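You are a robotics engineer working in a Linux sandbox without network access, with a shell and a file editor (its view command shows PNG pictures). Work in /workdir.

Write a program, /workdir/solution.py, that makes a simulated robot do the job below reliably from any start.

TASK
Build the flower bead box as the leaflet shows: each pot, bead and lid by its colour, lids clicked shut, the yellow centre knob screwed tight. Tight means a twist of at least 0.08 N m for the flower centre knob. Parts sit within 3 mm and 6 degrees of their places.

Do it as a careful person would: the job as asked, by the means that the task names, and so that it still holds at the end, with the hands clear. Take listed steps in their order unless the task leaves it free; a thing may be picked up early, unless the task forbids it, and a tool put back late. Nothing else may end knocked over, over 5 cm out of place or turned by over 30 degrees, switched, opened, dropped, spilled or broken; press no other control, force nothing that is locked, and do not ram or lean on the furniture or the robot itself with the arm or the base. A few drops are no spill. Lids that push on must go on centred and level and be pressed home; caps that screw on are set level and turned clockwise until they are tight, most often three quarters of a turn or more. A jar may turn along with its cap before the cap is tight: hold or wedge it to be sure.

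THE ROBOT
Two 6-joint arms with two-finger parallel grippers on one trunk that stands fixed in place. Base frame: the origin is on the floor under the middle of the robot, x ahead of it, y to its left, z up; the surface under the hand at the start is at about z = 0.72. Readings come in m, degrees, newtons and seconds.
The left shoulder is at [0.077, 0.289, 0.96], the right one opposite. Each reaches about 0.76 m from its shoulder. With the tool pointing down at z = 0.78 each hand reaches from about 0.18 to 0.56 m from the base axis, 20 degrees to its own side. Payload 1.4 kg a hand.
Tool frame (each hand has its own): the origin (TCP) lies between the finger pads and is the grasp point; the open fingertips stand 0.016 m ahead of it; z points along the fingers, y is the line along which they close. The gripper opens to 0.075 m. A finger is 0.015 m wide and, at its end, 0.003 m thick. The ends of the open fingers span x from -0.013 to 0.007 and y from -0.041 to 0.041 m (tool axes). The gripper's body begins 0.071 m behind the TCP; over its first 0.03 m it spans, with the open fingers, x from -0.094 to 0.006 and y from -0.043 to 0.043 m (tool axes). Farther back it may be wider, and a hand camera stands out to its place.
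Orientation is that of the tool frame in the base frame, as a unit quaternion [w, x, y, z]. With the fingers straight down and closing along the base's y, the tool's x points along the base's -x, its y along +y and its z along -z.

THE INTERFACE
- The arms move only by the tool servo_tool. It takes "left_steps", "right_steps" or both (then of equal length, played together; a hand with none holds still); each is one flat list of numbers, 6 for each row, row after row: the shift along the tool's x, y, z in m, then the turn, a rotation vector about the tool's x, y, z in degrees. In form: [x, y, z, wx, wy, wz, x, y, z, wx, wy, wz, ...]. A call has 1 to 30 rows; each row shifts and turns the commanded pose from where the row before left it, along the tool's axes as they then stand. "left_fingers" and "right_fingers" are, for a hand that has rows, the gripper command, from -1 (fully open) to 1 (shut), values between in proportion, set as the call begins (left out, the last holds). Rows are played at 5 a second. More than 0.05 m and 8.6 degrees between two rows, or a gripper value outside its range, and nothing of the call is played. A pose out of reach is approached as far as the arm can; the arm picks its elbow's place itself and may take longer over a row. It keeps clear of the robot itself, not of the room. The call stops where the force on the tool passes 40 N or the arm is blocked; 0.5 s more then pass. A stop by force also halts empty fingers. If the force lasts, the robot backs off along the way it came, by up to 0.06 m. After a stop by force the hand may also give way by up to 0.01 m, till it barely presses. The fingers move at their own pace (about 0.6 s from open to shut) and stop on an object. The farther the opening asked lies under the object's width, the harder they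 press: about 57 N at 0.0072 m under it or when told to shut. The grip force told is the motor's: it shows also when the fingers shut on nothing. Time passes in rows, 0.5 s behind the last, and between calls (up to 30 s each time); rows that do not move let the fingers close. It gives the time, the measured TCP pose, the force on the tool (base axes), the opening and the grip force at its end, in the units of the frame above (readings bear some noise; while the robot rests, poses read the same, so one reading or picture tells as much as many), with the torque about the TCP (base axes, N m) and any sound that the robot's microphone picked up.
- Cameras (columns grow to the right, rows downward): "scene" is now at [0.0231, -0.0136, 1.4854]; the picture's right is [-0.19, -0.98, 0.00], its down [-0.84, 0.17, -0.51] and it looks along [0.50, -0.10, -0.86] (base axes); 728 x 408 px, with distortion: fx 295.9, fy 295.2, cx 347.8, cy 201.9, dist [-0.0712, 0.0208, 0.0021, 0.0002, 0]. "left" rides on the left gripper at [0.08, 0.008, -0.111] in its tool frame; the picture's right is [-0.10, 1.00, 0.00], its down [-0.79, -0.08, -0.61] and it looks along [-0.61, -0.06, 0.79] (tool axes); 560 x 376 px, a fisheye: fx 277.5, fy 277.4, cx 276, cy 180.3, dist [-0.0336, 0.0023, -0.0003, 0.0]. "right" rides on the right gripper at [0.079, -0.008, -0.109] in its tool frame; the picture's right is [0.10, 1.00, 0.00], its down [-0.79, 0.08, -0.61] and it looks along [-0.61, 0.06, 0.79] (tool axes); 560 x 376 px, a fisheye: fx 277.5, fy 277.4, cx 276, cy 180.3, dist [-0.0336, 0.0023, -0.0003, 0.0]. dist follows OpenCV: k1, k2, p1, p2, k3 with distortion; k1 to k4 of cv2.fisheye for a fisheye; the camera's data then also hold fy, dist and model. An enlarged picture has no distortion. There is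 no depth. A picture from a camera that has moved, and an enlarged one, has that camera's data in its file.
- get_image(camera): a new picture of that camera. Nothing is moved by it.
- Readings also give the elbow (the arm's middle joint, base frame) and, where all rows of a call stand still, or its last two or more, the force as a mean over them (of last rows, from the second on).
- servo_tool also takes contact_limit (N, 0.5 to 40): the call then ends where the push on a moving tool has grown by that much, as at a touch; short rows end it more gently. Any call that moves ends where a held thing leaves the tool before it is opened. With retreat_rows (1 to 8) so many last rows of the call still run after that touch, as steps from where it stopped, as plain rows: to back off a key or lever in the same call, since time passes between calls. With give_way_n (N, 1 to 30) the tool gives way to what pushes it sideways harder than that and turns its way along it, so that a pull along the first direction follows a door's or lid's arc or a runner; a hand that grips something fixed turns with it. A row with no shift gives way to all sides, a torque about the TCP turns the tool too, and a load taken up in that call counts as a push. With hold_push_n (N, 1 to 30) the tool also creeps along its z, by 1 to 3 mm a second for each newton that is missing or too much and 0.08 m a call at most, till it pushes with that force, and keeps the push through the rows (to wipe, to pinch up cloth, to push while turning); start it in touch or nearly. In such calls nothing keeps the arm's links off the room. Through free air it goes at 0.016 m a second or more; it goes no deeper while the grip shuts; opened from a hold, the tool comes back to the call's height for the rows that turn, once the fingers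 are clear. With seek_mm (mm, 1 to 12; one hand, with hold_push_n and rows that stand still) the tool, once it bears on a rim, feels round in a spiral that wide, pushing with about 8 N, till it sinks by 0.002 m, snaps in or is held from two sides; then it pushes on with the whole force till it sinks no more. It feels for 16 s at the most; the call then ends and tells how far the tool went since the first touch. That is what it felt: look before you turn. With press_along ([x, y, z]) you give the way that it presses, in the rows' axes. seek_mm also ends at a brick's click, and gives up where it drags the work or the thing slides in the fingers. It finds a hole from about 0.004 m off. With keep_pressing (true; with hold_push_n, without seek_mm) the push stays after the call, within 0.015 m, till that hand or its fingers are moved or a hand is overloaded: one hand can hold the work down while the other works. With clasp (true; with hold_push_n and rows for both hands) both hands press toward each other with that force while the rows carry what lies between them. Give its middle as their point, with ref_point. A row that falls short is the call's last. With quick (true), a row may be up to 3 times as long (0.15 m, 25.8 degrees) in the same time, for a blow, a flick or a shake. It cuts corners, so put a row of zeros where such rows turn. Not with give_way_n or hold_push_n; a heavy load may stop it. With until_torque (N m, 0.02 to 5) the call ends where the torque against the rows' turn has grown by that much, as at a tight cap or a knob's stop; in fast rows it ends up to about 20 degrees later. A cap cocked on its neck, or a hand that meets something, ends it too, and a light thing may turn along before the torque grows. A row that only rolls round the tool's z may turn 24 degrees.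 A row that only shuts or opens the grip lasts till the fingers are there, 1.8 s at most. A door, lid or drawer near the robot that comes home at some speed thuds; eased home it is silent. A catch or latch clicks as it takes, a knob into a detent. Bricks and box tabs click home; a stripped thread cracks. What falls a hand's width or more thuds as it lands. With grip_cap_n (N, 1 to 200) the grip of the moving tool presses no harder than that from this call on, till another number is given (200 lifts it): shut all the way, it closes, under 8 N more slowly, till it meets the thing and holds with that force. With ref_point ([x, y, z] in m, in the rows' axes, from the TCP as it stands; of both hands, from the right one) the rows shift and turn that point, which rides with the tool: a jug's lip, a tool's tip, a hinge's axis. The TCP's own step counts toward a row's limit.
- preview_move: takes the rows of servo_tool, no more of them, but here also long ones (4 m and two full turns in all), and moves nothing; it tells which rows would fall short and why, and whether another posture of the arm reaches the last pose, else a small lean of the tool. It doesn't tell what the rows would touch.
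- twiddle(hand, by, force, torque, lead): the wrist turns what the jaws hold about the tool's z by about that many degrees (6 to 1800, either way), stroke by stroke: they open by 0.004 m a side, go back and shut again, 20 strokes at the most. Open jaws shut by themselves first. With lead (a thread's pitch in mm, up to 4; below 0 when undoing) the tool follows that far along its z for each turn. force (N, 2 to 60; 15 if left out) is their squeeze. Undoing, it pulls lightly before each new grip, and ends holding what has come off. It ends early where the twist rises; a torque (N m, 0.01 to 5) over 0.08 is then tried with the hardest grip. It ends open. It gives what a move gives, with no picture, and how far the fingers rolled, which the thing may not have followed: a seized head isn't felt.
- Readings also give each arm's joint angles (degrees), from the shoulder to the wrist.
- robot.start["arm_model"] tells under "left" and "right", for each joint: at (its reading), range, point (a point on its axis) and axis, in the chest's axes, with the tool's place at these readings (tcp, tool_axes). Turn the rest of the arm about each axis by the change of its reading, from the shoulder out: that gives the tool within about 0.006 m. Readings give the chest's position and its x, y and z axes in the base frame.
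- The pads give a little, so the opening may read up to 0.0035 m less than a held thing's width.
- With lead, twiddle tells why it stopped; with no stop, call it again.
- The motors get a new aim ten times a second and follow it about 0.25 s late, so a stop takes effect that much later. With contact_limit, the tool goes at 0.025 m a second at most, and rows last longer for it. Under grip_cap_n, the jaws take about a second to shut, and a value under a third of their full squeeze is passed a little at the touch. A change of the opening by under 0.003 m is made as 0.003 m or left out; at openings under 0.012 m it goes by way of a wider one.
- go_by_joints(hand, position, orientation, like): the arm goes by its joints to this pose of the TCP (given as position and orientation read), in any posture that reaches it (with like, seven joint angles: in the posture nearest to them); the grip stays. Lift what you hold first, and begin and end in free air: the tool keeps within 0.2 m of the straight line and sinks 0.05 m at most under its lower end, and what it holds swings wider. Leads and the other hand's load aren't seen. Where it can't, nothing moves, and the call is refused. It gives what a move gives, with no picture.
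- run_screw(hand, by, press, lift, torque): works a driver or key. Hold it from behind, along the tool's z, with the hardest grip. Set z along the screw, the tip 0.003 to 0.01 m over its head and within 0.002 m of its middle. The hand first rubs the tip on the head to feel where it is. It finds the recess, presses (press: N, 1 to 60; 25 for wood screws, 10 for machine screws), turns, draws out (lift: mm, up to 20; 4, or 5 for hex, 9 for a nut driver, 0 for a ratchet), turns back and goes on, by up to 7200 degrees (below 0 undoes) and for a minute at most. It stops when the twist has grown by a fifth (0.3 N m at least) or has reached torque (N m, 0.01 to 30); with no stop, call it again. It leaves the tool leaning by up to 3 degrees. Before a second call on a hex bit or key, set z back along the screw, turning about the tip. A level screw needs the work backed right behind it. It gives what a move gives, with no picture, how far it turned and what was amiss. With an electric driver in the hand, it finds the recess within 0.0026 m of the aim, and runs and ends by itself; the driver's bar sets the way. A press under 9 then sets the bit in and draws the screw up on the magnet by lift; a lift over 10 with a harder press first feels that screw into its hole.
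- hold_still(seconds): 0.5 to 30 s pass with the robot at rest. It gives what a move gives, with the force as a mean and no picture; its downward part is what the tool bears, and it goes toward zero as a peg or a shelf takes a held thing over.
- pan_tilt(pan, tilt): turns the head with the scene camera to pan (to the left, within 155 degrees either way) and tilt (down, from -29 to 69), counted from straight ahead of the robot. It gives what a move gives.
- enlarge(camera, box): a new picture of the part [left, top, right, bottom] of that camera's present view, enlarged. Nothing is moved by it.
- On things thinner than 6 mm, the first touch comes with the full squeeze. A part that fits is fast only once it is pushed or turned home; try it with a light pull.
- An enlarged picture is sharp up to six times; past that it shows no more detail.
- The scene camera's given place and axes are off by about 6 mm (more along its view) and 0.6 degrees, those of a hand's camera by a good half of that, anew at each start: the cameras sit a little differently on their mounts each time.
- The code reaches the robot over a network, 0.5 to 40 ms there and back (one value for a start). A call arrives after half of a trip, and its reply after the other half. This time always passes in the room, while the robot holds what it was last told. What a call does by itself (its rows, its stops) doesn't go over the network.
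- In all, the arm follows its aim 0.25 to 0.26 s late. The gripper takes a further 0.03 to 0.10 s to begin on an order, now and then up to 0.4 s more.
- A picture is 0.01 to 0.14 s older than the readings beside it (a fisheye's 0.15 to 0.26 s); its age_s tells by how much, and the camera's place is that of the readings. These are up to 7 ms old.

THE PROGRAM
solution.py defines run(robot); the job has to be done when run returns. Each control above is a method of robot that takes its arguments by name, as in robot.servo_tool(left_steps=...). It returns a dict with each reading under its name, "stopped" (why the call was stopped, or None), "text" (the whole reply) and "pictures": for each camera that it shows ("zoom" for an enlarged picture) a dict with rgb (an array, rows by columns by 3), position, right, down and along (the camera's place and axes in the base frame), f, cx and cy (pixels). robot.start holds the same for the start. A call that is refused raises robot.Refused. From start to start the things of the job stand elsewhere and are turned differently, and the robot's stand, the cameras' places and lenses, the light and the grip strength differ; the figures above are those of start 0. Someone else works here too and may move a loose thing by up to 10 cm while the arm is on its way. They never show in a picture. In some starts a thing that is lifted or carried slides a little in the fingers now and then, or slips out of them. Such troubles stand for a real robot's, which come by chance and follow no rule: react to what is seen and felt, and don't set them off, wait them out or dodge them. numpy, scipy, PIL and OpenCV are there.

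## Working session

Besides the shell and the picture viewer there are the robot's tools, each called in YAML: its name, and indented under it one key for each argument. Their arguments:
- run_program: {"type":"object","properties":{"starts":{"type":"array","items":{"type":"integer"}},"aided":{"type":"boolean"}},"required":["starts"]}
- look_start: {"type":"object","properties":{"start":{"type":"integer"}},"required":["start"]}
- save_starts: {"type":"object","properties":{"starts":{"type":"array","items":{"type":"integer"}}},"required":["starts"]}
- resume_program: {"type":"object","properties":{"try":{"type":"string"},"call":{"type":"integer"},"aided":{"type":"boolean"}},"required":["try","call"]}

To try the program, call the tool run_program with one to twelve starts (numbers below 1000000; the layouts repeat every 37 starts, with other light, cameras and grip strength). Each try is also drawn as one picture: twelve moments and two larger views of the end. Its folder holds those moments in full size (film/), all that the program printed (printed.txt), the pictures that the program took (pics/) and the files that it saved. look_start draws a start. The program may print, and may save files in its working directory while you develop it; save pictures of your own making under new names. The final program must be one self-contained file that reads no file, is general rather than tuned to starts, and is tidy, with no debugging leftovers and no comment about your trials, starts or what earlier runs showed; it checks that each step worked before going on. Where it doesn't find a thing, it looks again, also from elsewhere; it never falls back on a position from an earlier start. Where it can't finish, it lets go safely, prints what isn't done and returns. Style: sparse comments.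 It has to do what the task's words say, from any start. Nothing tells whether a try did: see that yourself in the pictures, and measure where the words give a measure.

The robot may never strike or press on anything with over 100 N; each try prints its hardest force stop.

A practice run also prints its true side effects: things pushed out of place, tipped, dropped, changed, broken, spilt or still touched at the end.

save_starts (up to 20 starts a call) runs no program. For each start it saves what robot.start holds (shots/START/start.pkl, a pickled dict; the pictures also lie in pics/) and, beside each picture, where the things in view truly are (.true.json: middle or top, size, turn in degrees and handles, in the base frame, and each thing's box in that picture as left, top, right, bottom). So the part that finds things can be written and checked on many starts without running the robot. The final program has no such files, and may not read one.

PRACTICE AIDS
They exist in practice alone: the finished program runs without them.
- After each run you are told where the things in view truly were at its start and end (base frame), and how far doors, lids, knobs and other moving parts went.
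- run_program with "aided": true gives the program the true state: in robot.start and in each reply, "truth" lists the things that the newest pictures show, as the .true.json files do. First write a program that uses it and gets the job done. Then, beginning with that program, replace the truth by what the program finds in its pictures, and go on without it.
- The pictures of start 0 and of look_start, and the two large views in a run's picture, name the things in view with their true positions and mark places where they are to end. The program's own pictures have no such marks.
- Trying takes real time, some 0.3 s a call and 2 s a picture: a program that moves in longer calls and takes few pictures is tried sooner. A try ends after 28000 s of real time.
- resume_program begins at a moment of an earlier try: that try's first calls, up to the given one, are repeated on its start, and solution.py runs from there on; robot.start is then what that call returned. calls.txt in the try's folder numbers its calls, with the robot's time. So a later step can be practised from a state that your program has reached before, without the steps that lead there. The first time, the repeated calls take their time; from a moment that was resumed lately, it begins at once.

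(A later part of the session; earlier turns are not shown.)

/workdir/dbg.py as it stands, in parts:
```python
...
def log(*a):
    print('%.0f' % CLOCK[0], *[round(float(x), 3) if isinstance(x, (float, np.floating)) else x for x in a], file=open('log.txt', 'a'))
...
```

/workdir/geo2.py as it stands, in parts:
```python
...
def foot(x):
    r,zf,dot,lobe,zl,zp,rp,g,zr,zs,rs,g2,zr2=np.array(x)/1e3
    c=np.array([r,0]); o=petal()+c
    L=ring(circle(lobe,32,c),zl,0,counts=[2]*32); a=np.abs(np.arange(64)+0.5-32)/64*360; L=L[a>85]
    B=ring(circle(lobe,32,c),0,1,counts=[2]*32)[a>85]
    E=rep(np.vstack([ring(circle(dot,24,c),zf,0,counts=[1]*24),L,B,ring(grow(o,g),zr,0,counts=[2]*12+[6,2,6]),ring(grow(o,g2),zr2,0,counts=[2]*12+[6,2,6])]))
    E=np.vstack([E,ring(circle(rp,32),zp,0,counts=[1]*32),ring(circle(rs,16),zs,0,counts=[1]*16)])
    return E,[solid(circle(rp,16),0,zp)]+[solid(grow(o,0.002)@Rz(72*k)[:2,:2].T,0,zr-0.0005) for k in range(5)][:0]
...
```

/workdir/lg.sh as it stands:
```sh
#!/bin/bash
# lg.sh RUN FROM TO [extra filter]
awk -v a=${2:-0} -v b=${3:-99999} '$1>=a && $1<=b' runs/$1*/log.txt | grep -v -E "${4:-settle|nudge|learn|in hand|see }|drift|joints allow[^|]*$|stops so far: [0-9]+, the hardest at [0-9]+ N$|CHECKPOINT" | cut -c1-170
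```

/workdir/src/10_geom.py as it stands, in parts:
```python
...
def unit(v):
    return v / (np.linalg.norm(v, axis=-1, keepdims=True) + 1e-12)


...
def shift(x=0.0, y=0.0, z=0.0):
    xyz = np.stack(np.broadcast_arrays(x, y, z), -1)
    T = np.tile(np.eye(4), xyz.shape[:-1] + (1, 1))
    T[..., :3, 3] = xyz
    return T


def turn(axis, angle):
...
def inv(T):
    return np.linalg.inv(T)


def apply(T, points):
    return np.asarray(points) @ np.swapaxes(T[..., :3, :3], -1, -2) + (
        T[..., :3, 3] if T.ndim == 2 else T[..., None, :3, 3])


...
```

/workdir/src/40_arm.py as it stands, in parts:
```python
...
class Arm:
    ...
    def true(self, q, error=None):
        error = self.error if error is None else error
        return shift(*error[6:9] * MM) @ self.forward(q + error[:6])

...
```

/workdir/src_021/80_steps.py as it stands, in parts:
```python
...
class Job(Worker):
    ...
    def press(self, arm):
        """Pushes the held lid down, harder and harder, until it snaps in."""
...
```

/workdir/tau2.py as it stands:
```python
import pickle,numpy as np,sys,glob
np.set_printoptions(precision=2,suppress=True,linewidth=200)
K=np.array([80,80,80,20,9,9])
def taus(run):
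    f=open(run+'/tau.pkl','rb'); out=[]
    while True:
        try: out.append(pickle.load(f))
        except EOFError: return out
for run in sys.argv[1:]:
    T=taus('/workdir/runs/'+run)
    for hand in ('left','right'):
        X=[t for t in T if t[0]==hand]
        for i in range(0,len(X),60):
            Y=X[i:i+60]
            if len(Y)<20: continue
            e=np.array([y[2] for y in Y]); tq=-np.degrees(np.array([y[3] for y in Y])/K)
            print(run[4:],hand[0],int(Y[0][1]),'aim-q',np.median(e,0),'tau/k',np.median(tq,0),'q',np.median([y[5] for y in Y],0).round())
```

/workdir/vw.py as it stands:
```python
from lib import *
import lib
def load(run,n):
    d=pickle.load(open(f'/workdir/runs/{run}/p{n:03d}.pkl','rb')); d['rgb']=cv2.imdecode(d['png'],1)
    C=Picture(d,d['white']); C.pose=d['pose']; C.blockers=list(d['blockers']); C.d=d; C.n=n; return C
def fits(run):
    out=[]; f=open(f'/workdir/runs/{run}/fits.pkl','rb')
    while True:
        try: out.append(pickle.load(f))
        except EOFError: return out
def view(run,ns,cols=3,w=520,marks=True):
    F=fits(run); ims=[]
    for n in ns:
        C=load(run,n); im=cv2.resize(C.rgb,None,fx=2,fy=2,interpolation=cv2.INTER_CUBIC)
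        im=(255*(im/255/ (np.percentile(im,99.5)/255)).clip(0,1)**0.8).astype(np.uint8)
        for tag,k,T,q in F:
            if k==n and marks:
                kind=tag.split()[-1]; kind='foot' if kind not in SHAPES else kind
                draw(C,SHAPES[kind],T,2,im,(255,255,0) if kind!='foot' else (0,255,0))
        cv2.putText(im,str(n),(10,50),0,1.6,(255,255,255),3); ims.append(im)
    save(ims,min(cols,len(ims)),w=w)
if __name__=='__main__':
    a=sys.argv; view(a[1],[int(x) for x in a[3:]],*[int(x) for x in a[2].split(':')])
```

```bash
cd /workdir && python3 tau2.py 023_start5 023_start6 023_start11 023_start0 | grep " r " | cut -c1-62 | awk 'NR%2==0'; grep -c "out of reach" runs/023*/log.txt; grep "out of reach" runs/023*/log.txt | cut -c1-40,100-220 | head -8
```

```text
start5 r 728 aim-q [ 0.04  0.   -0.   -0.04  0.    0.  ] tau/k
start5 r 921 aim-q [ 0.01 -0.03  0.09  0.   -0.02 -0.01] tau/k
start5 r 1125 aim-q [-0.01  0.08  0.    0.02  0.01 -0.  ] tau/
start5 r 1380 aim-q [-0.02  0.05  0.02 -0.11  0.02 -0.  ] tau/
start5 r 1614 aim-q [-0.05  0.05 -0.41  0.08 -0.03  0.02] tau/
start6 r 38 aim-q [ 0.01  0.04 -0.03 -0.13  0.06 -0.01] tau/k 
start6 r 740 aim-q [-0.01  0.01  0.1  -0.1  -0.01  0.01] tau/k
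start6 r 934 aim-q [-0.    0.14  0.11 -0.06  0.02 -0.  ] tau/k
start6 r 1121 aim-q [ 0.    0.01  0.13 -0.1   0.    0.02] tau/
start6 r 1313 aim-q [ 0.03  0.02  0.2  -0.07  0.01 -0.02] tau/
start6 r 1587 aim-q [ 0.33  0.47  0.61 -0.19  0.01  0.73] tau/
start11 r 6 aim-q [-0.02 -0.   -0.   -0.    0.04  0.  ] tau/k 
start11 r 867 aim-q [-0.01  0.03  0.01  0.01 -0.   -0.  ] tau/
start11 r 1042 aim-q [-0.02  0.13  0.01  0.01  0.   -0.02] tau
start11 r 1262 aim-q [-0.02  0.01 -0.47 -0.01  0.01  0.01] tau
start11 r 1443 aim-q [-0.01 -0.01 -0.21 -0.09 -0.    0.03] tau
start11 r 1648 aim-q [-0.05  0.15 -0.65  0.16 -0.08  0.01] tau
start11 r 1915 aim-q [-0.13  1.97 -0.81  1.23 -0.27  0.59] tau
start0 r 782 aim-q [ 0.01  0.03  0.   -0.01  0.02  0.02] tau/k
start0 r 984 aim-q [ 0.02  0.02  0.03 -0.1  -0.09  0.03] tau/k
start0 r 1169 aim-q [-0.01  0.08  0.01 -0.08  0.05 -0.01] tau/
start0 r 1417 aim-q [-0.09  0.37  0.25 -0.09 -0.03  0.37] tau/
start0 r 1646 aim-q [-0.47  3.24  1.17 -0.59 -1.93  2.54] tau/
runs/023_start0/log.txt:18
runs/023_start10/log.txt:0
runs/023_start11/log.txt:0
runs/023_start12/log.txt:0
runs/023_start16/log.txt:0
runs/023_start2/log.txt:0
runs/023_start3/log.txt:0
runs/023_start4/log.txt:0
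runs/023_start5/log.txt:0
runs/023_start6/log.txt:0
runs/023_start7/log.txt:0
runs/023_start8/log.txt:0
runs/023_start0/log.txt:1104    REPLY riw 1 (row 1: the arm would meet the robot's body; short by 0.008 m and 1.0 degrees) | right joints allow a turn about the 
runs/023_start0/log.txt:1106    REPLY riw 2 (row 2: the arm would meet the robot's body; short by 0.016 m and 3.0 degrees) | right joints allow a turn about the 
runs/023_start0/log.txt:1108    REPLY riw 2 (row 2: the arm would meet the robot's body; short by 0.025 m and 4.0 degrees) | right joints allow a turn about the 
runs/023_start0/log.txt:1109    REPLY riw 2 (row 2: the arm would meet the robot's body; short by 0.03 m and 5.0 degrees) | right joints allow a turn about the t
runs/023_start0/log.txt:1111    REPLY riw 2 (row 2: the arm would meet the robot's body; short by 0.037 m and 7.0 degrees) | right joints allow a turn about the 
runs/023_start0/log.txt:1112    REPLY riw 1 (row 1: the arm would meet the robot's body; short by 0.007 m and 1.0 degrees) | right joints allow a turn about the 
runs/023_start0/log.txt:1136    REPLY riw 1 (row 1: the arm would meet the robot's body; short by 0.008 m and 1.0 degrees) | right joints allow a turn about the 
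runs/023_start0/log.txt:1137    REPLY riw 2 (row 2: the arm would meet the robot's body; short by 0.014 m and 3.0 degrees) | right joints allow a turn about the 
```

```bash
cd /workdir && ./lg.sh 023_start5 735 786 "learn|settle|nudge" | cut -c1-130 | head -40; python3 - <<'EOF'
import pickle
d=pickle.load(open('/workdir/runs/023_start5/p150.pkl','rb')); t=d['truth']; t=t['things'] if isinstance(t,dict) else t
print(len(t))
for x in t[:4]: print(x)
EOF
```

```text
738   see held red lid p146 q 0.909 [475.6   1.3 779.8] yaw 2.5 tilt 1.3
738   in hand moved [ 0.0132  0.1879 -0.2414] [-0.  -0.4  0.3] gap 13.5
738   see foot p146 q 0.778 [421.2   3.6 725.4] yaw 1.2 tilt 0.6
738   see fitted red pot p146 q 0.937 [481.5   5.3 737. ] yaw 1.3 tilt 2.0
742   see held red lid p147 q 0.953 [480.3   4.3 763.2] yaw 2.4 tilt 1.3
742   in hand moved [ 0.8992  0.0691 -1.0112] [0.1 0.  1.2] gap 13.5
742   see foot p147 q 0.712 [421.    3.9 724.7] yaw 1.2 tilt 0.3
742   see fitted red pot p147 q 0.955 [479.5   4.5 737.4] yaw 2.0 tilt 0.5
742   miss [-0.773   0.225  -1.1986] [-1.2  0.  -0.3]
750   see held red lid p148 q 0.955 [480.6   4.6 761.2] yaw 1.2 tilt 0.7
750   in hand moved [-0.6722 -0.0417  1.1414] [ 0.   0.1 -0.8] gap 13.5
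750   see foot p148 q 0.695 [421.5   2.6 725. ] yaw 0.7 tilt 0.4
750   see fitted red pot p148 q 0.93 [480.6   3.4 736.5] yaw 1.4 tilt 0.7
750   miss [-0.1295 -1.1778  1.7072] [-0.9 -0.4  0.2]
760   see held red lid p149 q 0.897 [480.    2.7 763.2] yaw 2.8 tilt 0.4
760   in hand moved [ 0.8597 -0.0383 -1.2945] [-0.1 -0.1  1.4] gap 13.5
760   see foot p149 q 0.711 [421.2   3.5 724.9] yaw 1.3 tilt 0.3
760   see fitted red pot p149 q 0.927 [481.9   4.9 737.7] yaw -0.7 tilt 3.0
760   miss [ 0.3544  2.1009 -0.6659] [ 0.3  0.3 -0.8]
766   see held red lid p150 q 0.92 [482.    5.9 761.9] yaw 0.9 tilt 0.8
766   in hand moved [-1.256   0.1547  1.5158] [ 0.1  0.1 -1.1] gap 13.5
766   see foot p150 q 0.704 [421.1   3.4 725.2] yaw 0.8 tilt 0.5
766   see fitted red pot p150 q 0.932 [479.5   4.1 737.4] yaw 1.2 tilt 0.9
766   miss [-2.5618 -1.7546  1.1935] [-1.  -0.2  0.3]
775   see held red lid p151 q 0.977 [477.7   3.1 763.4] yaw 2.4 tilt 0.6
775   in hand moved [ 1.2785 -0.4417 -1.1889] [-0.  -0.1  1.3] gap 13.5
775   see foot p151 q 0.727 [421.9   2.2 725. ] yaw 1.0 tilt 0.5
775   see fitted red pot p151 q 0.935 [483.6   3.5 733.5] yaw 2.3 tilt 2.1
775   miss [ 2.8732 -0.1177 -1.3393] [ 0.7  0.9 -1. ]
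785   see held red lid p152 q 0.897 [481.9   4.1 762.8] yaw 1.9 tilt 1.1
785   in hand moved [-0.4086  0.3081  0.0562] [ 0.1 -0.2  0.5] gap 13.5
785   see foot p152 q 0.68 [420.8   3.6 725.1] yaw 0.8 tilt 0.5
785   see fitted red pot p152 q 0.914 [481.6   5.1 737.6] yaw 0.2 tilt 2.3
785   miss [-0.499   1.0137  0.2896] [-1.1  0.3 -1.7]
785 TROUBLE the red lid does not line up
785 STEP the red lid real 1540 cpu 65
16
{'name': 'flower box foot', 'centre': [0.429, 0.005, 0.751], 'size': [0.178, 0.173, 0.05], 'yaw': -89.0, 'tilt': 0, 'foot_top_z': [0.726, 0.776]}
{'name': 'round bead', 'centre': [0.482, 0.006, 0.749], 'size': [0.019, 0.019, 0.016], 'yaw': -158.0, 'tilt': 0, 'foot_top_z': [0.741, 0.757]}
{'name': 'petal pot', 'centre': [0.44, -0.045, 0.749], 'size': [0.046, 0.058, 0.024], 'yaw': -161.0, 'tilt': 0, 'foot_top_z': [0.737, 0.761]}
{'name': 'petal pot', 'centre': [0.438, 0.056, 0.749], 'size': [0.046, 0.058, 0.024], 'yaw': -17.0, 'tilt': 0, 'foot_top_z': [0.737, 0.761]}
```

```bash
cd /workdir && python3 vw.py 023_start5 2:760 149 150 151 152
```

```text
(no output)
```

View /workdir/m.png

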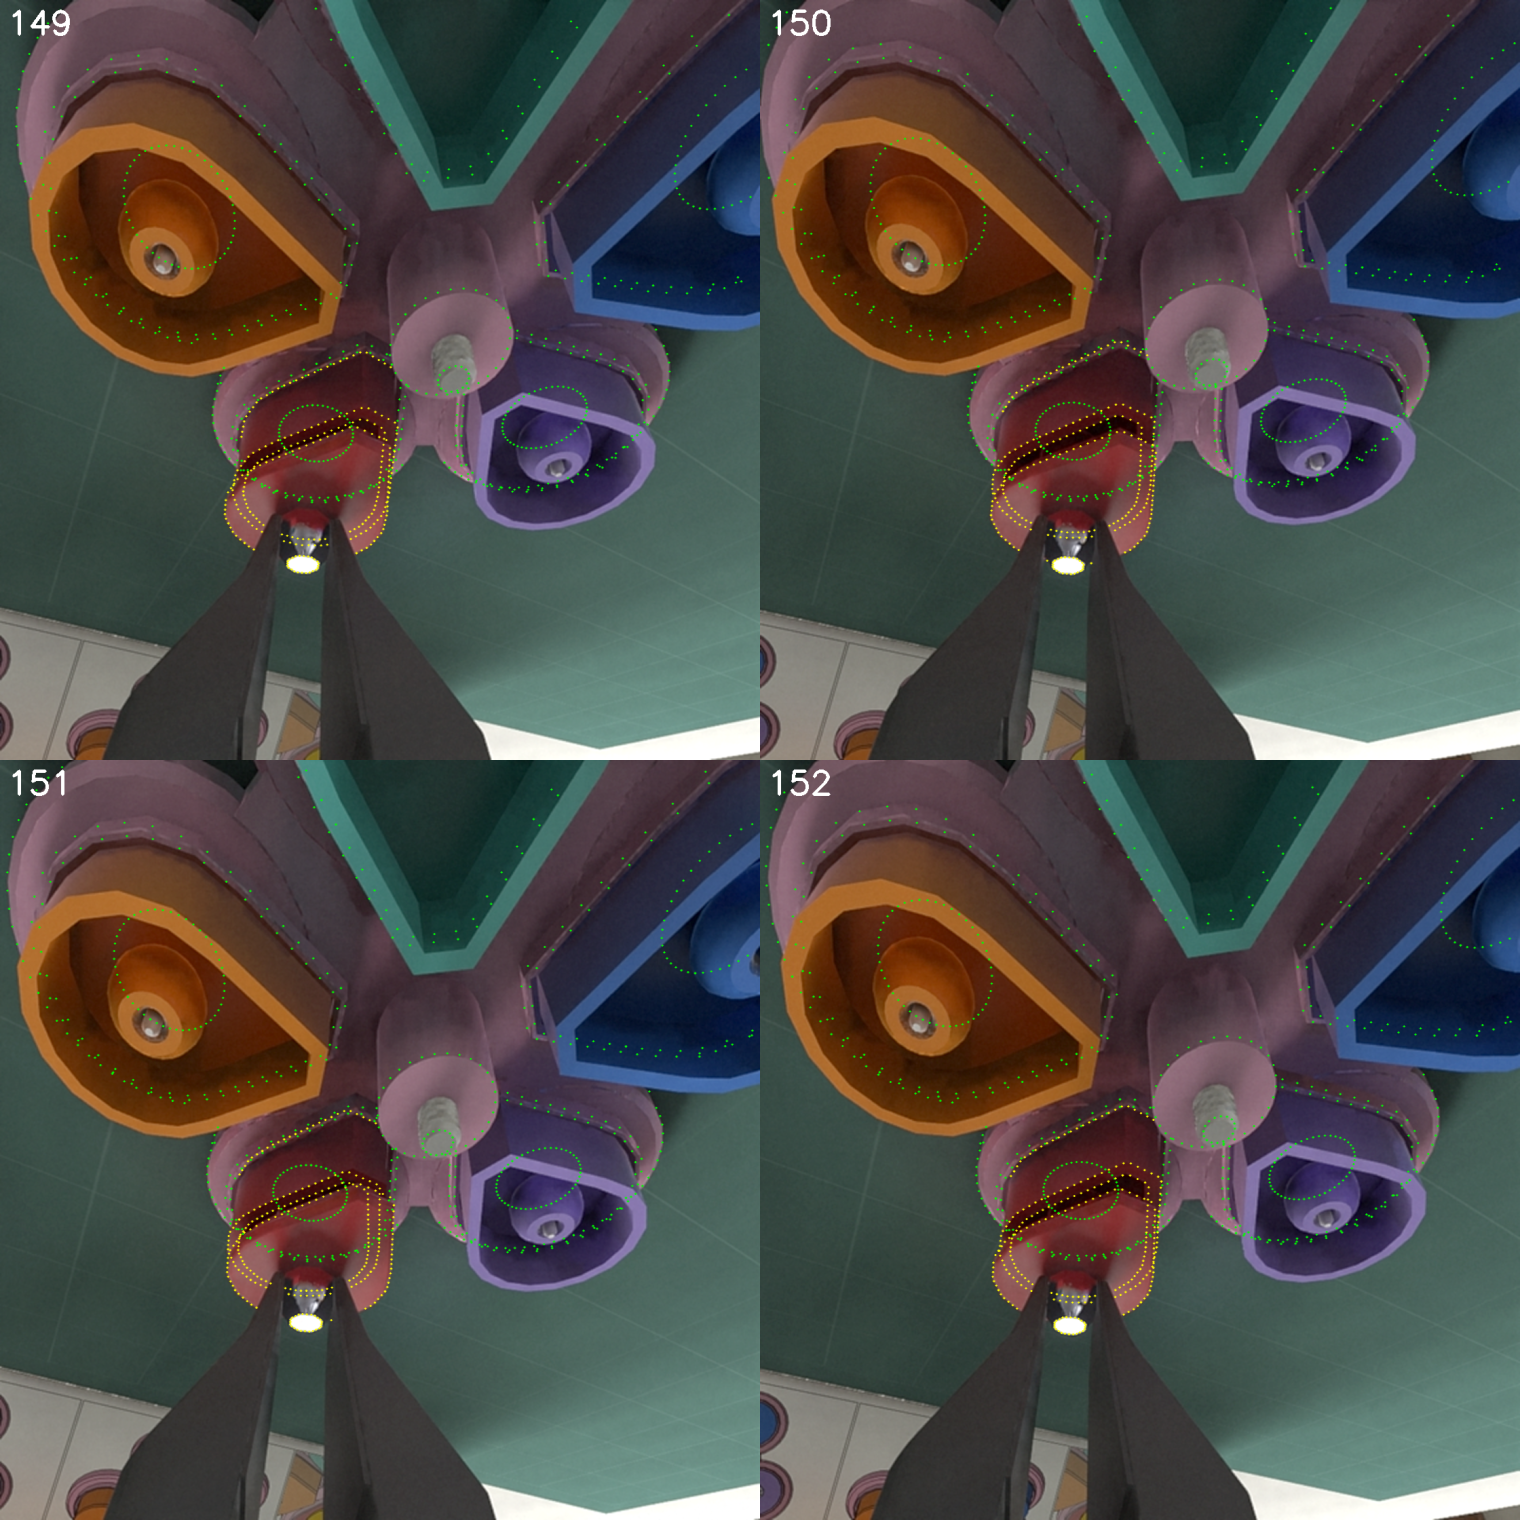

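```bash
cd /workdir && cat > stats.py <<'EOF'
import sys,glob,re,collections,numpy as np
np.set_printoptions(precision=2,suppress=True,linewidth=200)
def nums(s): return [float(x) for x in re.findall(r'-?\d+\.?\d*(?:e-?\d+)?',s)]
S=collections.defaultdict(list)
for f in sorted(glob.glob('/workdir/runs/%s*/log.txt'%sys.argv[1])):
    run=f.split('/')[-2]; step=None; sunk=[]; looks=0; press=[]
    for l in open(f):
        w=l.split()
        if len(w)<2: continue
        if w[1] in('STEP','END'):
            if step and sunk:
                k=step.split()[-1]; S[k,'n'].append(len(sunk)); S[k,'looks'].append(looks); S[k,'sunk'].append(sunk[-1]); S[k,'time'].append(float(w[0])-t0)
                if press: S[k,'press'].append(press[-1])
                if len(sunk)>1: print(run,t0,step,[np.array(s[:3]).round(1).tolist() for s in sunk])
            step=l.split('STEP')[-1].split('real')[0].strip(); sunk=[]; looks=0; press=[]; t0=float(w[0])
        elif w[1]=='sunk': sunk.append(nums(l.split('sunk')[1]))
        elif w[1]=='miss': looks+=1
        elif w[1]=='press': press.append(float(w[2]))
        elif w[1]=='FITTED': S[w[3],'fitted'].append(nums(l.split(w[3])[1]))
for k,v in sorted(S.items()):
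    v=np.array(v); print(k,len(v),'mean',v.mean(0).round(2),'sd',v.std(0).round(2),'min',v.min(0).round(2),'max',v.max(0).round(2)) if v.ndim==1 else print(k,len(v),'\n   mean',v.mean(0),'sd',v.std(0),'\n   min',v.min(0),'max',v.max(0))
EOF
python3 stats.py 023
```

```text
023_start0 430.0 the red bead [[2.1, 0.9, 19.4], [3.6, 1.7, 22.0], [0.9, 0.6, 13.7]]
023_start0 1060.0 the orange lid [[0.1, 0.2, 2.9], [-1.2, 0.0, 2.7], [-0.3, -0.2, 2.6]]
023_start10 963.0 the teal lid [[-0.1, -0.2, 5.6], [0.9, -0.2, 1.2]]
023_start10 1099.0 the knob [[2.0, 1.1, 8.6], [2.1, 1.5, 7.7]]
023_start11 881.0 the red lid [[2.7, 1.2, 7.6], [0.5, -0.2, 2.5]]
023_start11 982.0 the purple lid [[1.2, -0.4, 6.7], [-0.6, 0.3, 3.4]]
023_start12 956.0 the blue lid [[1.3, -0.8, 7.0], [0.4, -0.1, 7.8]]
023_start2 419.0 the orange pot [[2.7, 0.7, 6.8], [0.5, 0.1, 4.0]]
023_start2 615.0 the blue bead [[-8.0, 1.6, 16.0], [-5.1, 1.2, 19.1]]
023_start2 964.0 the blue bead [[-10.7, 3.2, 22.3], [-10.0, 2.9, 22.6]]
023_start5 344.0 the teal pot [[-0.4, 2.8, 6.8], [-1.5, 0.5, 1.7]]
023_start5 1092.0 the purple lid [[2.5, -0.1, 7.4], [4.1, -0.3, 4.8], [0.6, 0.3, 2.4]]
023_start5 1335.0 the teal lid [[-3.5, -0.3, 7.4], [-0.0, -0.1, 3.0]]
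023_start6 782.0 the purple lid [[1.4, 1.3, 8.5], [-0.1, 0.2, 5.9], [-1.2, 0.7, 4.6]]
023_start6 889.0 the blue lid [[2.6, -0.4, 7.5], [2.3, -0.5, 7.2], [4.2, -1.6, 8.2]]
023_start6 1243.0 the orange lid [[-4.6, -0.5, 7.6], [-5.7, -1.5, 8.3], [-0.8, 0.3, 3.5]]
023_start7 488.0 the red bead [[-0.1, 0.7, 23.6], [-0.2, -0.2, 11.2]]
023_start8 531.0 the purple bead [[0.9, -0.1, 20.8], [0.1, 0.1, 22.7], [0.1, 0.2, 12.1]]
023_start8 621.0 the blue bead [[2.1, -1.0, 20.2], [1.2, 1.4, 12.7]]
023_start8 711.0 the teal bead [[0.7, -1.6, 22.1], [0.2, -1.4, 23.6], [0.1, 0.1, 11.7]]
('bead', 'fitted') 52 
   mean [ 0.9   0.02 -0.08 -0.   -0.08  0.04  0.  ] sd [0.03 0.73 0.64 0.01 0.54 0.59 0.  ] 
   min [ 0.81 -1.91 -1.59 -0.02 -1.2  -1.8  -0.  ] max [ 0.98  1.63  1.36  0.01  1.1   1.2  -0.  ]
('bead', 'looks') 55 mean 2.51 sd 2.42 min 1 max 13
('bead', 'n') 55 mean 1.18 sd 0.51 min 1 max 3
('bead', 'sunk') 55 
   mean [-0.5   0.12 12.46  0.13 -0.23 12.35] sd [1.82 0.7  1.98 0.81 0.92 1.44] 
   min [-10.01  -1.44  10.09  -1.43  -5.25  10.93] max [ 1.23  2.86 22.61  4.57  0.86 20.07]
('bead', 'time') 55 mean 64.69 sd 29.74 min 40.0 max 192.0
('knob', 'fitted') 10 
   mean [ 0.86  0.79 -0.53  0.02 -0.03  0.38 14.29] sd [0.03 0.64 0.9  0.95 0.42 0.52 9.54] 
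   min [ 0.8  -0.15 -1.73 -1.23 -0.9  -0.6   0.3 ] max [ 0.9   1.83  1.01  1.5   0.7   1.   31.  ]
('knob', 'looks') 10 mean 2.2 sd 1.08 min 1 max 5
('knob', 'n') 10 mean 1.1 sd 0.3 min 1 max 2
('knob', 'sunk') 10 
   mean [ 1.04 -0.02  6.7   0.45  0.11  6.92] sd [0.66 0.98 0.68 0.66 0.45 0.63] 
   min [ 0.23 -1.38  5.53 -0.48 -0.6   5.39] max [2.13 1.52 7.73 1.6  0.96 7.6 ]
('knob', 'time') 10 mean 408.8 sd 38.39 min 341.0 max 470.0
('lid', 'fitted') 57 
   mean [ 0.93  0.2   0.17 -0.47  0.33 -0.13 -0.05] sd [0.03 0.93 0.96 1.69 0.95 0.96 1.08] 
   min [ 0.85 -3.08 -2.98 -3.8  -1.7  -2.4  -3.  ] max [0.99 2.64 2.25 2.97 2.   1.5  2.2 ]
('lid', 'looks') 57 mean 2.86 sd 1.96 min 1 max 9
('lid', 'n') 57 mean 1.26 sd 0.61 min 1 max 3
('lid', 'press') 51 mean 21.18 sd 2.79 min 13.0 max 34.0
('lid', 'sunk') 57 
   mean [ 0.13 -0.02  2.85 -0.03  0.02  3.24] sd [0.93 0.6  1.65 0.54 0.7  1.49] 
   min [-1.18 -1.61  0.55 -1.16 -0.68  1.5 ] max [4.16 2.75 8.22 2.06 3.4  8.47]
('lid', 'time') 57 mean 66.74 sd 19.76 min 39.0 max 129.0
('pot', 'fitted') 71 
   mean [ 0.95  0.05  0.2   0.17  0.09 -0.04  0.04] sd [0.03 0.52 0.72 0.85 0.52 0.42 0.48] 
   min [ 0.85 -1.72 -0.65 -3.57 -1.1  -1.5  -1.3 ] max [1.   1.25 3.34 2.58 2.3  1.5  1.6 ]
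('pot', 'looks') 60 mean 2.02 sd 2.36 min 1 max 12
('pot', 'n') 60 mean 1.03 sd 0.18 min 1 max 2
('pot', 'sunk') 60 
   mean [0.03 0.46 1.19 0.14 0.21 1.04] sd [0.86 2.05 2.03 1.   0.78 1.41] 
   min [-4.29 -0.52 -0.27 -0.72 -0.71 -0.43] max [ 1.2   9.94 10.4   5.09  4.54  6.28]
('pot', 'time') 60 mean 56.52 sd 26.17 min 38.0 max 163.0
```

```bash
cd /workdir && cat > t15.py <<'EOF'
from vw import *
import collections
CEN={'lid':[-6e-3,0,11.5e-3],'pot':[-6e-3,0,12e-3],'bead':[0,0,0],'foot':[5.6e-3,0,24.85e-3],'knob':[0,0,9e-3]}
NAME={'lid':'petal lid','pot':'petal pot','bead':'round bead','foot':'flower box foot','knob':'flower centre knob'}
def things(C):
    t=C.d.get('truth'); return [] if t is None else t['things'] if isinstance(t,dict) else t
def true_held(C,kind,Tfoot,T):
    """true centre of the part, in the picture's frame, going by the fitted foot"""
    tf=[t for t in things(C) if t['name']==NAME['foot']]; c=[np.array(t['centre']) for t in things(C) if t['name']==NAME[kind]]
    if not tf or not c: return None
    F=shift(*tf[0]['centre'])@turn('z',tf[0]['yaw']+90)@shift(*-np.array(CEN['foot']))
    p=apply(Tfoot@inv(F),np.array(c)); e=np.linalg.norm(p-apply(T,CEN[kind]),axis=1)
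    return p[e.argmin()] if e.min()<0.009 else None
def grasps(run,kind):
    F=fits(run); foot={n:T for tag,n,T,q in F if tag=='foot'}; out=[]
    for tag,n,T,q in F:
        if tag.endswith(kind) and not tag.startswith(('held','fitted','lost')): last=(n,T,q); new=True
        if tag.startswith('held') and tag.endswith(kind):
            if new: out.append([(tag,*last,None)]); new=False
            out[-1].append((tag,n,T,q,foot.get(n)))
    return out
if __name__=='__main__':
    kind=sys.argv[1]; R=[]
    for run in sorted(glob.glob('runs/%s*'%sys.argv[2])):
        run=run[5:]
        for g in grasps(run,kind):
            held=[];true=[]
            for tag,n,T,q,Tf in g:
                C=load(run,n); I=inv(C.d['tool']); held.append(apply(I@T,CEN[kind])); ray=unit(held[-1]-apply(I,C.eye))
                if Tf is not None:
                    p=true_held(C,kind,Tf,T)
                    if p is not None: true.append(apply(I,p))
            if len(true)<2: continue
            t=np.mean(true[:4],0); e=(np.array(held)-t)*1e3
            R.append(np.r_[e[:4]@ray,(e[2]-ray*(e[2]@ray))[:2]])
            if len(sys.argv)>3: print(run,g[0][0],g[1][1],(e@ray).round(1)[:9],'q',[round(x[3],2) for x in g[:4]])
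    R=np.array(R); print(len(R),'range error: near, lifted, first look, second look; lateral x,y\n mean',R.mean(0).round(2),'\n sd',R.std(0).round(2),'\n max',np.abs(R).max(0).round(1))
EOF
python3 t15.py lid 023 v; python3 t15.py bead 023; python3 t15.py pot 023
```

```text
023_start0 held red lid 157 [-1.9 -4.1 -2.2 -2.3 -2.  -2.  -2.2  0.9] q [np.float64(0.99), np.float64(1.0), np.float64(0.99), np.float64(0.99)]
023_start0 held purple lid 167 [ 2.1 -0.9 -1.2 -1.4 -0.8 -0.7] q [np.float64(1.0), np.float64(1.0), np.float64(1.0), np.float64(0.98)]
023_start0 held blue lid 175 [ 4.5 -0.8 -0.  -0.4 -0.2  0. ] q [np.float64(0.98), np.float64(1.0), np.float64(1.0), np.float64(0.97)]
023_start0 held teal lid 183 [5.3 1.4 0.5 0.2 0.4] q [np.float64(1.0), np.float64(0.99), np.float64(0.99), np.float64(0.98)]
023_start0 held orange lid 190 [-0.  -2.7 -1.4 -1.2 -1.  -1.4 -0.9 -1.3 -1.5] q [np.float64(1.0), np.float64(0.93), np.float64(0.98), np.float64(0.94)]
023_start0 held orange lid 211 [ 3.4  0.1 -0.6 -1.  -1.  -0.6] q [np.float64(1.0), np.float64(0.96), np.float64(0.95), np.float64(0.95)]
023_start10 held red lid 143 [ 0.5 -0.6  0.1  0.2  0.2  0.2] q [np.float64(0.99), np.float64(0.99), np.float64(0.99), np.float64(0.99)]
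023_start10 held purple lid 151 [ 1.5 -1.  -0.6 -1.1 -1.2] q [np.float64(0.99), np.float64(0.99), np.float64(0.92), np.float64(0.93)]
023_start10 held blue lid 160 [-1.2 -1.2  0.1 -0.  -0.3 -0.6] q [np.float64(0.99), np.float64(0.98), np.float64(0.98), np.float64(1.0)]
023_start10 held teal lid 168 [ 4.3 -1.  -1.4 -0.9 -1.3] q [np.float64(0.99), np.float64(1.0), np.float64(0.93), np.float64(0.92)]
023_start10 held teal lid 181 [ 4.3 -0.9  0.3 -1.3 -1.6 -0.9 -1.1 -1.   0.6] q [np.float64(0.99), np.float64(0.99), np.float64(0.92), np.float64(0.91)]
023_start10 held orange lid 193 [ 5.7 -0.4 -1.  -0.9 -0.2] q [np.float64(0.98), np.float64(0.98), np.float64(0.95), np.float64(0.97)]
023_start11 held red lid 158 [ 1.9  0.1 -0.9 -1.5 -1.6 -1.4 -1.5  0.  -0.4] q [np.float64(0.98), np.float64(0.98), np.float64(0.89), np.float64(0.95)]
023_start11 held purple lid 175 [ 3.3 -0.2 -0.4  0.1 -0.2  0.4  0.2  0.3  0.1] q [np.float64(0.91), np.float64(0.91), np.float64(0.95), np.float64(0.98)]
023_start11 held blue lid 186 [-0.7 -2.4 -1.5 -1.2 -1.2] q [np.float64(0.99), np.float64(0.99), np.float64(0.95), np.float64(0.94)]
023_start11 held teal lid 200 [ 0.2 -1.3 -2.  -2.4 -2.  -1.5] q [np.float64(0.99), np.float64(1.0), np.float64(0.96), np.float64(0.97)]
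023_start11 held orange lid 208 [-1.3 -2.  -1.4 -1.2 -0.8] q [np.float64(0.84), np.float64(0.84), np.float64(0.99), np.float64(1.0)]
023_start12 held red lid 144 [ 0.9 -1.9 -1.7  0.3 -1.8] q [np.float64(1.0), np.float64(0.98), np.float64(0.99), np.float64(0.94)]
023_start12 held red lid 157 [4.3 1.1 0.6 1.  0.9] q [np.float64(0.94), np.float64(0.93), np.float64(0.96), np.float64(0.93)]
023_start12 held purple lid 164 [ 3.6 -1.   0.4  0.1  0.7  0.5  0.9] q [np.float64(0.98), np.float64(0.97), np.float64(0.92), np.float64(0.96)]
023_start12 held blue lid 173 [ 1.7 -0.8 -1.8 -2.8 -0.9 -0.2 -1.8 -2.3 -1.2] q [np.float64(0.83), np.float64(0.82), np.float64(0.96), np.float64(0.9)]
023_start12 held blue lid 192 [ 1.7  0.5 -0.6 -0.4 -0.9  0.6] q [np.float64(0.97), np.float64(0.94), np.float64(0.97), np.float64(0.89)]
023_start12 held teal lid 201 [ 0.1 -2.7 -2.  -1.8 -2.1 -1.6 -1.8 -1.5] q [np.float64(0.98), np.float64(0.97), np.float64(0.96), np.float64(1.0)]
023_start12 held orange lid 211 [ 7.2 -0.   0.2  0.4  0.1  0.7] q [np.float64(1.0), np.float64(0.98), np.float64(0.97), np.float64(0.97)]
023_start3 held red lid 145 [ 0.5 -1.5 -0.9 -0.9 -0.8 -1.2] q [np.float64(1.0), np.float64(0.96), np.float64(0.99), np.float64(0.99)]
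023_start3 held purple lid 153 [ 3.3 -0.4  1.   0.1  1.   0.8] q [np.float64(0.99), np.float64(0.96), np.float64(0.97), np.float64(0.99)]
023_start3 held blue lid 161 [ 0.6 -3.4 -2.2 -2.1] q [np.float64(0.99), np.float64(0.99), np.float64(0.97), np.float64(0.97)]
023_start3 held blue lid 173 [ 0.5 -2.7 -1.9 -2.1 -2.  -2.1] q [np.float64(0.96), np.float64(0.97), np.float64(0.99), np.float64(0.97)]
023_start3 held teal lid 181 [8.3 0.6 0.4 0.7 1.1] q [np.float64(0.99), np.float64(0.98), np.float64(0.98), np.float64(0.97)]
023_start3 held orange lid 188 [ 5.8 -0.5  0.1  0.2  0.5  0.2  0.2  0.8] q [np.float64(1.0), np.float64(0.99), np.float64(0.97), np.float64(0.99)]
023_start4 held red lid 144 [ 0.7 -0.7 -0.5 -1.  -0.6 -1.3 -1.1  0.8] q [np.float64(1.0), np.float64(1.0), np.float64(1.0), np.float64(0.96)]
023_start4 held purple lid 154 [ 4.7  0.9 -0.1  0.6  0.   0.3] q [np.float64(0.99), np.float64(1.0), np.float64(0.93), np.float64(0.98)]
023_start4 held blue lid 162 [ 2.3 -0.3 -0.5 -2.9 -1.7 -1.7 -0.8 -0.7] q [np.float64(0.88), np.float64(0.9), np.float64(0.97), np.float64(0.9)]
023_start4 held teal lid 172 [ 3.  -1.2 -1.1 -0.6  0.2 -0.7 -1.7  0.  -0.9] q [np.float64(0.97), np.float64(0.97), np.float64(0.95), np.float64(0.91)]
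023_start4 held orange lid 184 [ 2.  -1.3 -0.3  0.3  0.6] q [np.float64(0.99), np.float64(0.99), np.float64(1.0), np.float64(0.98)]
023_start5 held red lid 145 [ 4.1 -0.3 -0.5 -1.9 -0.6 -2.2 -0.2 -1.9 -1.7] q [np.float64(0.91), np.float64(0.98), np.float64(0.91), np.float64(0.95)]
023_start5 held red lid 161 [ 3.  -1.3 -2.1 -0.9 -1.8 -0.7 -1.8 -2.2 -1.7] q [np.float64(0.95), np.float64(0.91), np.float64(0.98), np.float64(0.94)]
023_start5 held red lid 177 [ 4.1 -0.4 -1.5 -0.  -1.1 -0.3 -1.7 -0.1 -1.3] q [np.float64(0.92), np.float64(0.94), np.float64(0.96), np.float64(0.9)]
023_start5 held red lid 198 [ 1.5 -0.3 -1.2 -1.2 -1.3 -1.6 -0.7] q [np.float64(0.96), np.float64(0.95), np.float64(0.97), np.float64(0.98)]
023_start5 held purple lid 207 [-0.4  0.2 -2.4 -2.6 -2.5 -2.7 -2.4 -2.3 -2.6] q [np.float64(0.95), np.float64(0.95), np.float64(0.94), np.float64(0.93)]
023_start5 held blue lid 226 [ 2.9  0.5  0.  -0.2] q [np.float64(1.0), np.float64(0.99), np.float64(1.0), np.float64(0.96)]
023_start5 held blue lid 238 [2.9 1.4 0.4 0.5 0.8] q [np.float64(1.0), np.float64(0.91), np.float64(0.95), np.float64(0.99)]
023_start5 held teal lid 245 [ 0.4 -1.7 -0.8 -0.6 -0.9 -0.7 -0.7 -0.7 -0.5] q [np.float64(0.98), np.float64(0.98), np.float64(0.99), np.float64(1.0)]
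023_start5 held orange lid 257 [ 4.  -0.4 -0.6 -0.2 -0.8] q [np.float64(1.0), np.float64(0.99), np.float64(0.97), np.float64(0.99)]
023_start6 held red lid 148 [ 4.5 -0.9 -0.6 -1.  -0.7] q [np.float64(1.0), np.float64(0.99), np.float64(0.98), np.float64(0.98)]
023_start6 held purple lid 155 [ 4.4 -2.1 -1.9 -1.3 -1.4 -1.4 -1.7 -1.2 -1.3] q [np.float64(0.98), np.float64(0.96), np.float64(0.91), np.float64(0.97)]
023_start6 held blue lid 171 [ 1.8 -0.2  0.7  0.4  0.3  0.4  0.3  0.5  0.4] q [np.float64(0.95), np.float64(0.97), np.float64(0.93), np.float64(0.87)]
023_start6 held blue lid 190 [ 2.3 -0.8 -0.2 -0.  -0.3  0.3] q [np.float64(0.74), np.float64(0.99), np.float64(1.0), np.float64(0.94)]
023_start6 held teal lid 198 [ 4.6 -0.4  1.2 -0.4 -0.4 -0.2  3.6  3.6 -0.1] q [np.float64(0.91), np.float64(0.91), np.float64(0.91), np.float64(0.85)]
023_start6 held teal lid 214 [ 3.4  0.5  0.   2.   1.1  0.4 -0.   0.2  1.2] q [np.float64(0.93), np.float64(0.94), np.float64(0.99), np.float64(0.93)]
023_start6 held orange lid 225 [ 2.6 -0.6 -0.5 -1.1 -1.1 -1.  -0.6 -1.  -0.9] q [np.float64(0.95), np.float64(0.97), np.float64(0.93), np.float64(0.91)]
023_start7 held red lid 153 [ 0.9 -2.2 -1.8 -1.8 -1.7 -1.6] q [np.float64(1.0), np.float64(0.93), np.float64(1.0), np.float64(0.99)]
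023_start7 held purple lid 161 [ 3.1 -1.3 -0.7 -0.3 -0.1] q [np.float64(1.0), np.float64(0.98), np.float64(0.97), np.float64(0.94)]
023_start7 held blue lid 169 [5.4 0.  1.  0.9] q [np.float64(1.0), np.float64(0.99), np.float64(0.97), np.float64(0.99)]
023_start7 held blue lid 181 [5.4 0.1 0.3 0.2 0.5 0.2 0.4 0.5] q [np.float64(1.0), np.float64(0.94), np.float64(0.95), np.float64(1.0)]
023_start7 held blue lid 197 [ 0.7 -0.4  0.5 -0.3  0.  -0.2] q [np.float64(0.98), np.float64(0.96), np.float64(0.99), np.float64(1.0)]
023_start7 held teal lid 205 [-0.8 -2.  -1.3 -1.5 -1.9 -1.2] q [np.float64(0.99), np.float64(0.99), np.float64(0.95), np.float64(1.0)]
023_start7 held orange lid 213 [ 3.8 -0.8 -0.1 -0.1 -0.7  0.4] q [np.float64(1.0), np.float64(0.99), np.float64(0.94), np.float64(0.91)]
023_start8 held red lid 169 [ 0.1  0.3 -0.  -0.4  0.1 -0.1  0.3] q [np.float64(1.0), np.float64(0.99), np.float64(0.96), np.float64(0.96)]
023_start8 held purple lid 178 [ 1.6 -0.2 -0.  -0.1  0.2] q [np.float64(0.99), np.float64(0.99), np.float64(0.92), np.float64(0.94)]
023_start8 held blue lid 186 [-1.3 -1.3 -0.7 -0.7 -1.3 -0.3] q [np.float64(1.0), np.float64(0.97), np.float64(0.97), np.float64(1.0)]
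023_start8 held teal lid 194 [-3.3 -2.9 -1.8 -1.1 -1.8 -1.  -1.9 -2.1] q [np.float64(0.99), np.float64(0.97), np.float64(0.93), np.float64(0.93)]
023_start8 held teal lid 210 [-0.8 -2.9 -1.8 -1.1 -1.9 -0.7] q [np.float64(0.99), np.float64(0.98), np.float64(0.95), np.float64(0.91)]
023_start8 held orange lid 218 [2.4 0.6 0.3 1.2] q [np.float64(0.96), np.float64(0.95), np.float64(0.95), np.float64(0.9)]
023_start8 held orange lid 229 [-1.  -1.7 -1.4 -1.6 -1.6 -1.4 -1.7 -1.7] q [np.float64(0.92), np.float64(0.94), np.float64(0.98), np.float64(0.91)]
023_start8 held orange lid 253 [-0.1  0.7  0.3  0.6] q [np.float64(0.96), np.float64(0.93), np.float64(0.95), np.float64(0.95)]
023_start8 held orange lid 265 [ 6.2  0.1 -0.   0.3] q [np.float64(0.95), np.float64(0.94), np.float64(0.98), np.float64(0.93)]
023_start8 held orange lid 278 [ 1.4 -1.2 -1.5 -1.4 -1.7 -1.7 -1.2] q [np.float64(0.98), np.float64(0.92), np.float64(0.93), np.float64(0.98)]
68 range error: near, lifted, first look, second look; lateral x,y
 mean [ 2.25 -0.81 -0.63 -0.63 -0.36 -0.17] 
 sd [2.34 1.14 0.91 1.01 0.55 0.74] 
 max [8.3 4.1 2.4 2.9 1.5 2.3]
56 range error: near, lifted, first look, second look; lateral x,y
 mean [ 1.98 -0.11  0.27  0.13  0.27  0.22] 
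 sd [2.04 0.95 1.08 1.59 0.64 0.61] 
 max [8.7 2.7 3.4 3.3 3.2 2.4]
65 range error: near, lifted, first look, second look; lateral x,y
 mean [ 2.45 -0.33 -0.32 -0.39  0.03 -0.08] 
 sd [1.46 0.67 0.49 0.44 0.34 0.55] 
 max [6.7 3.1 2.3 1.7 1.1 1.9]
```

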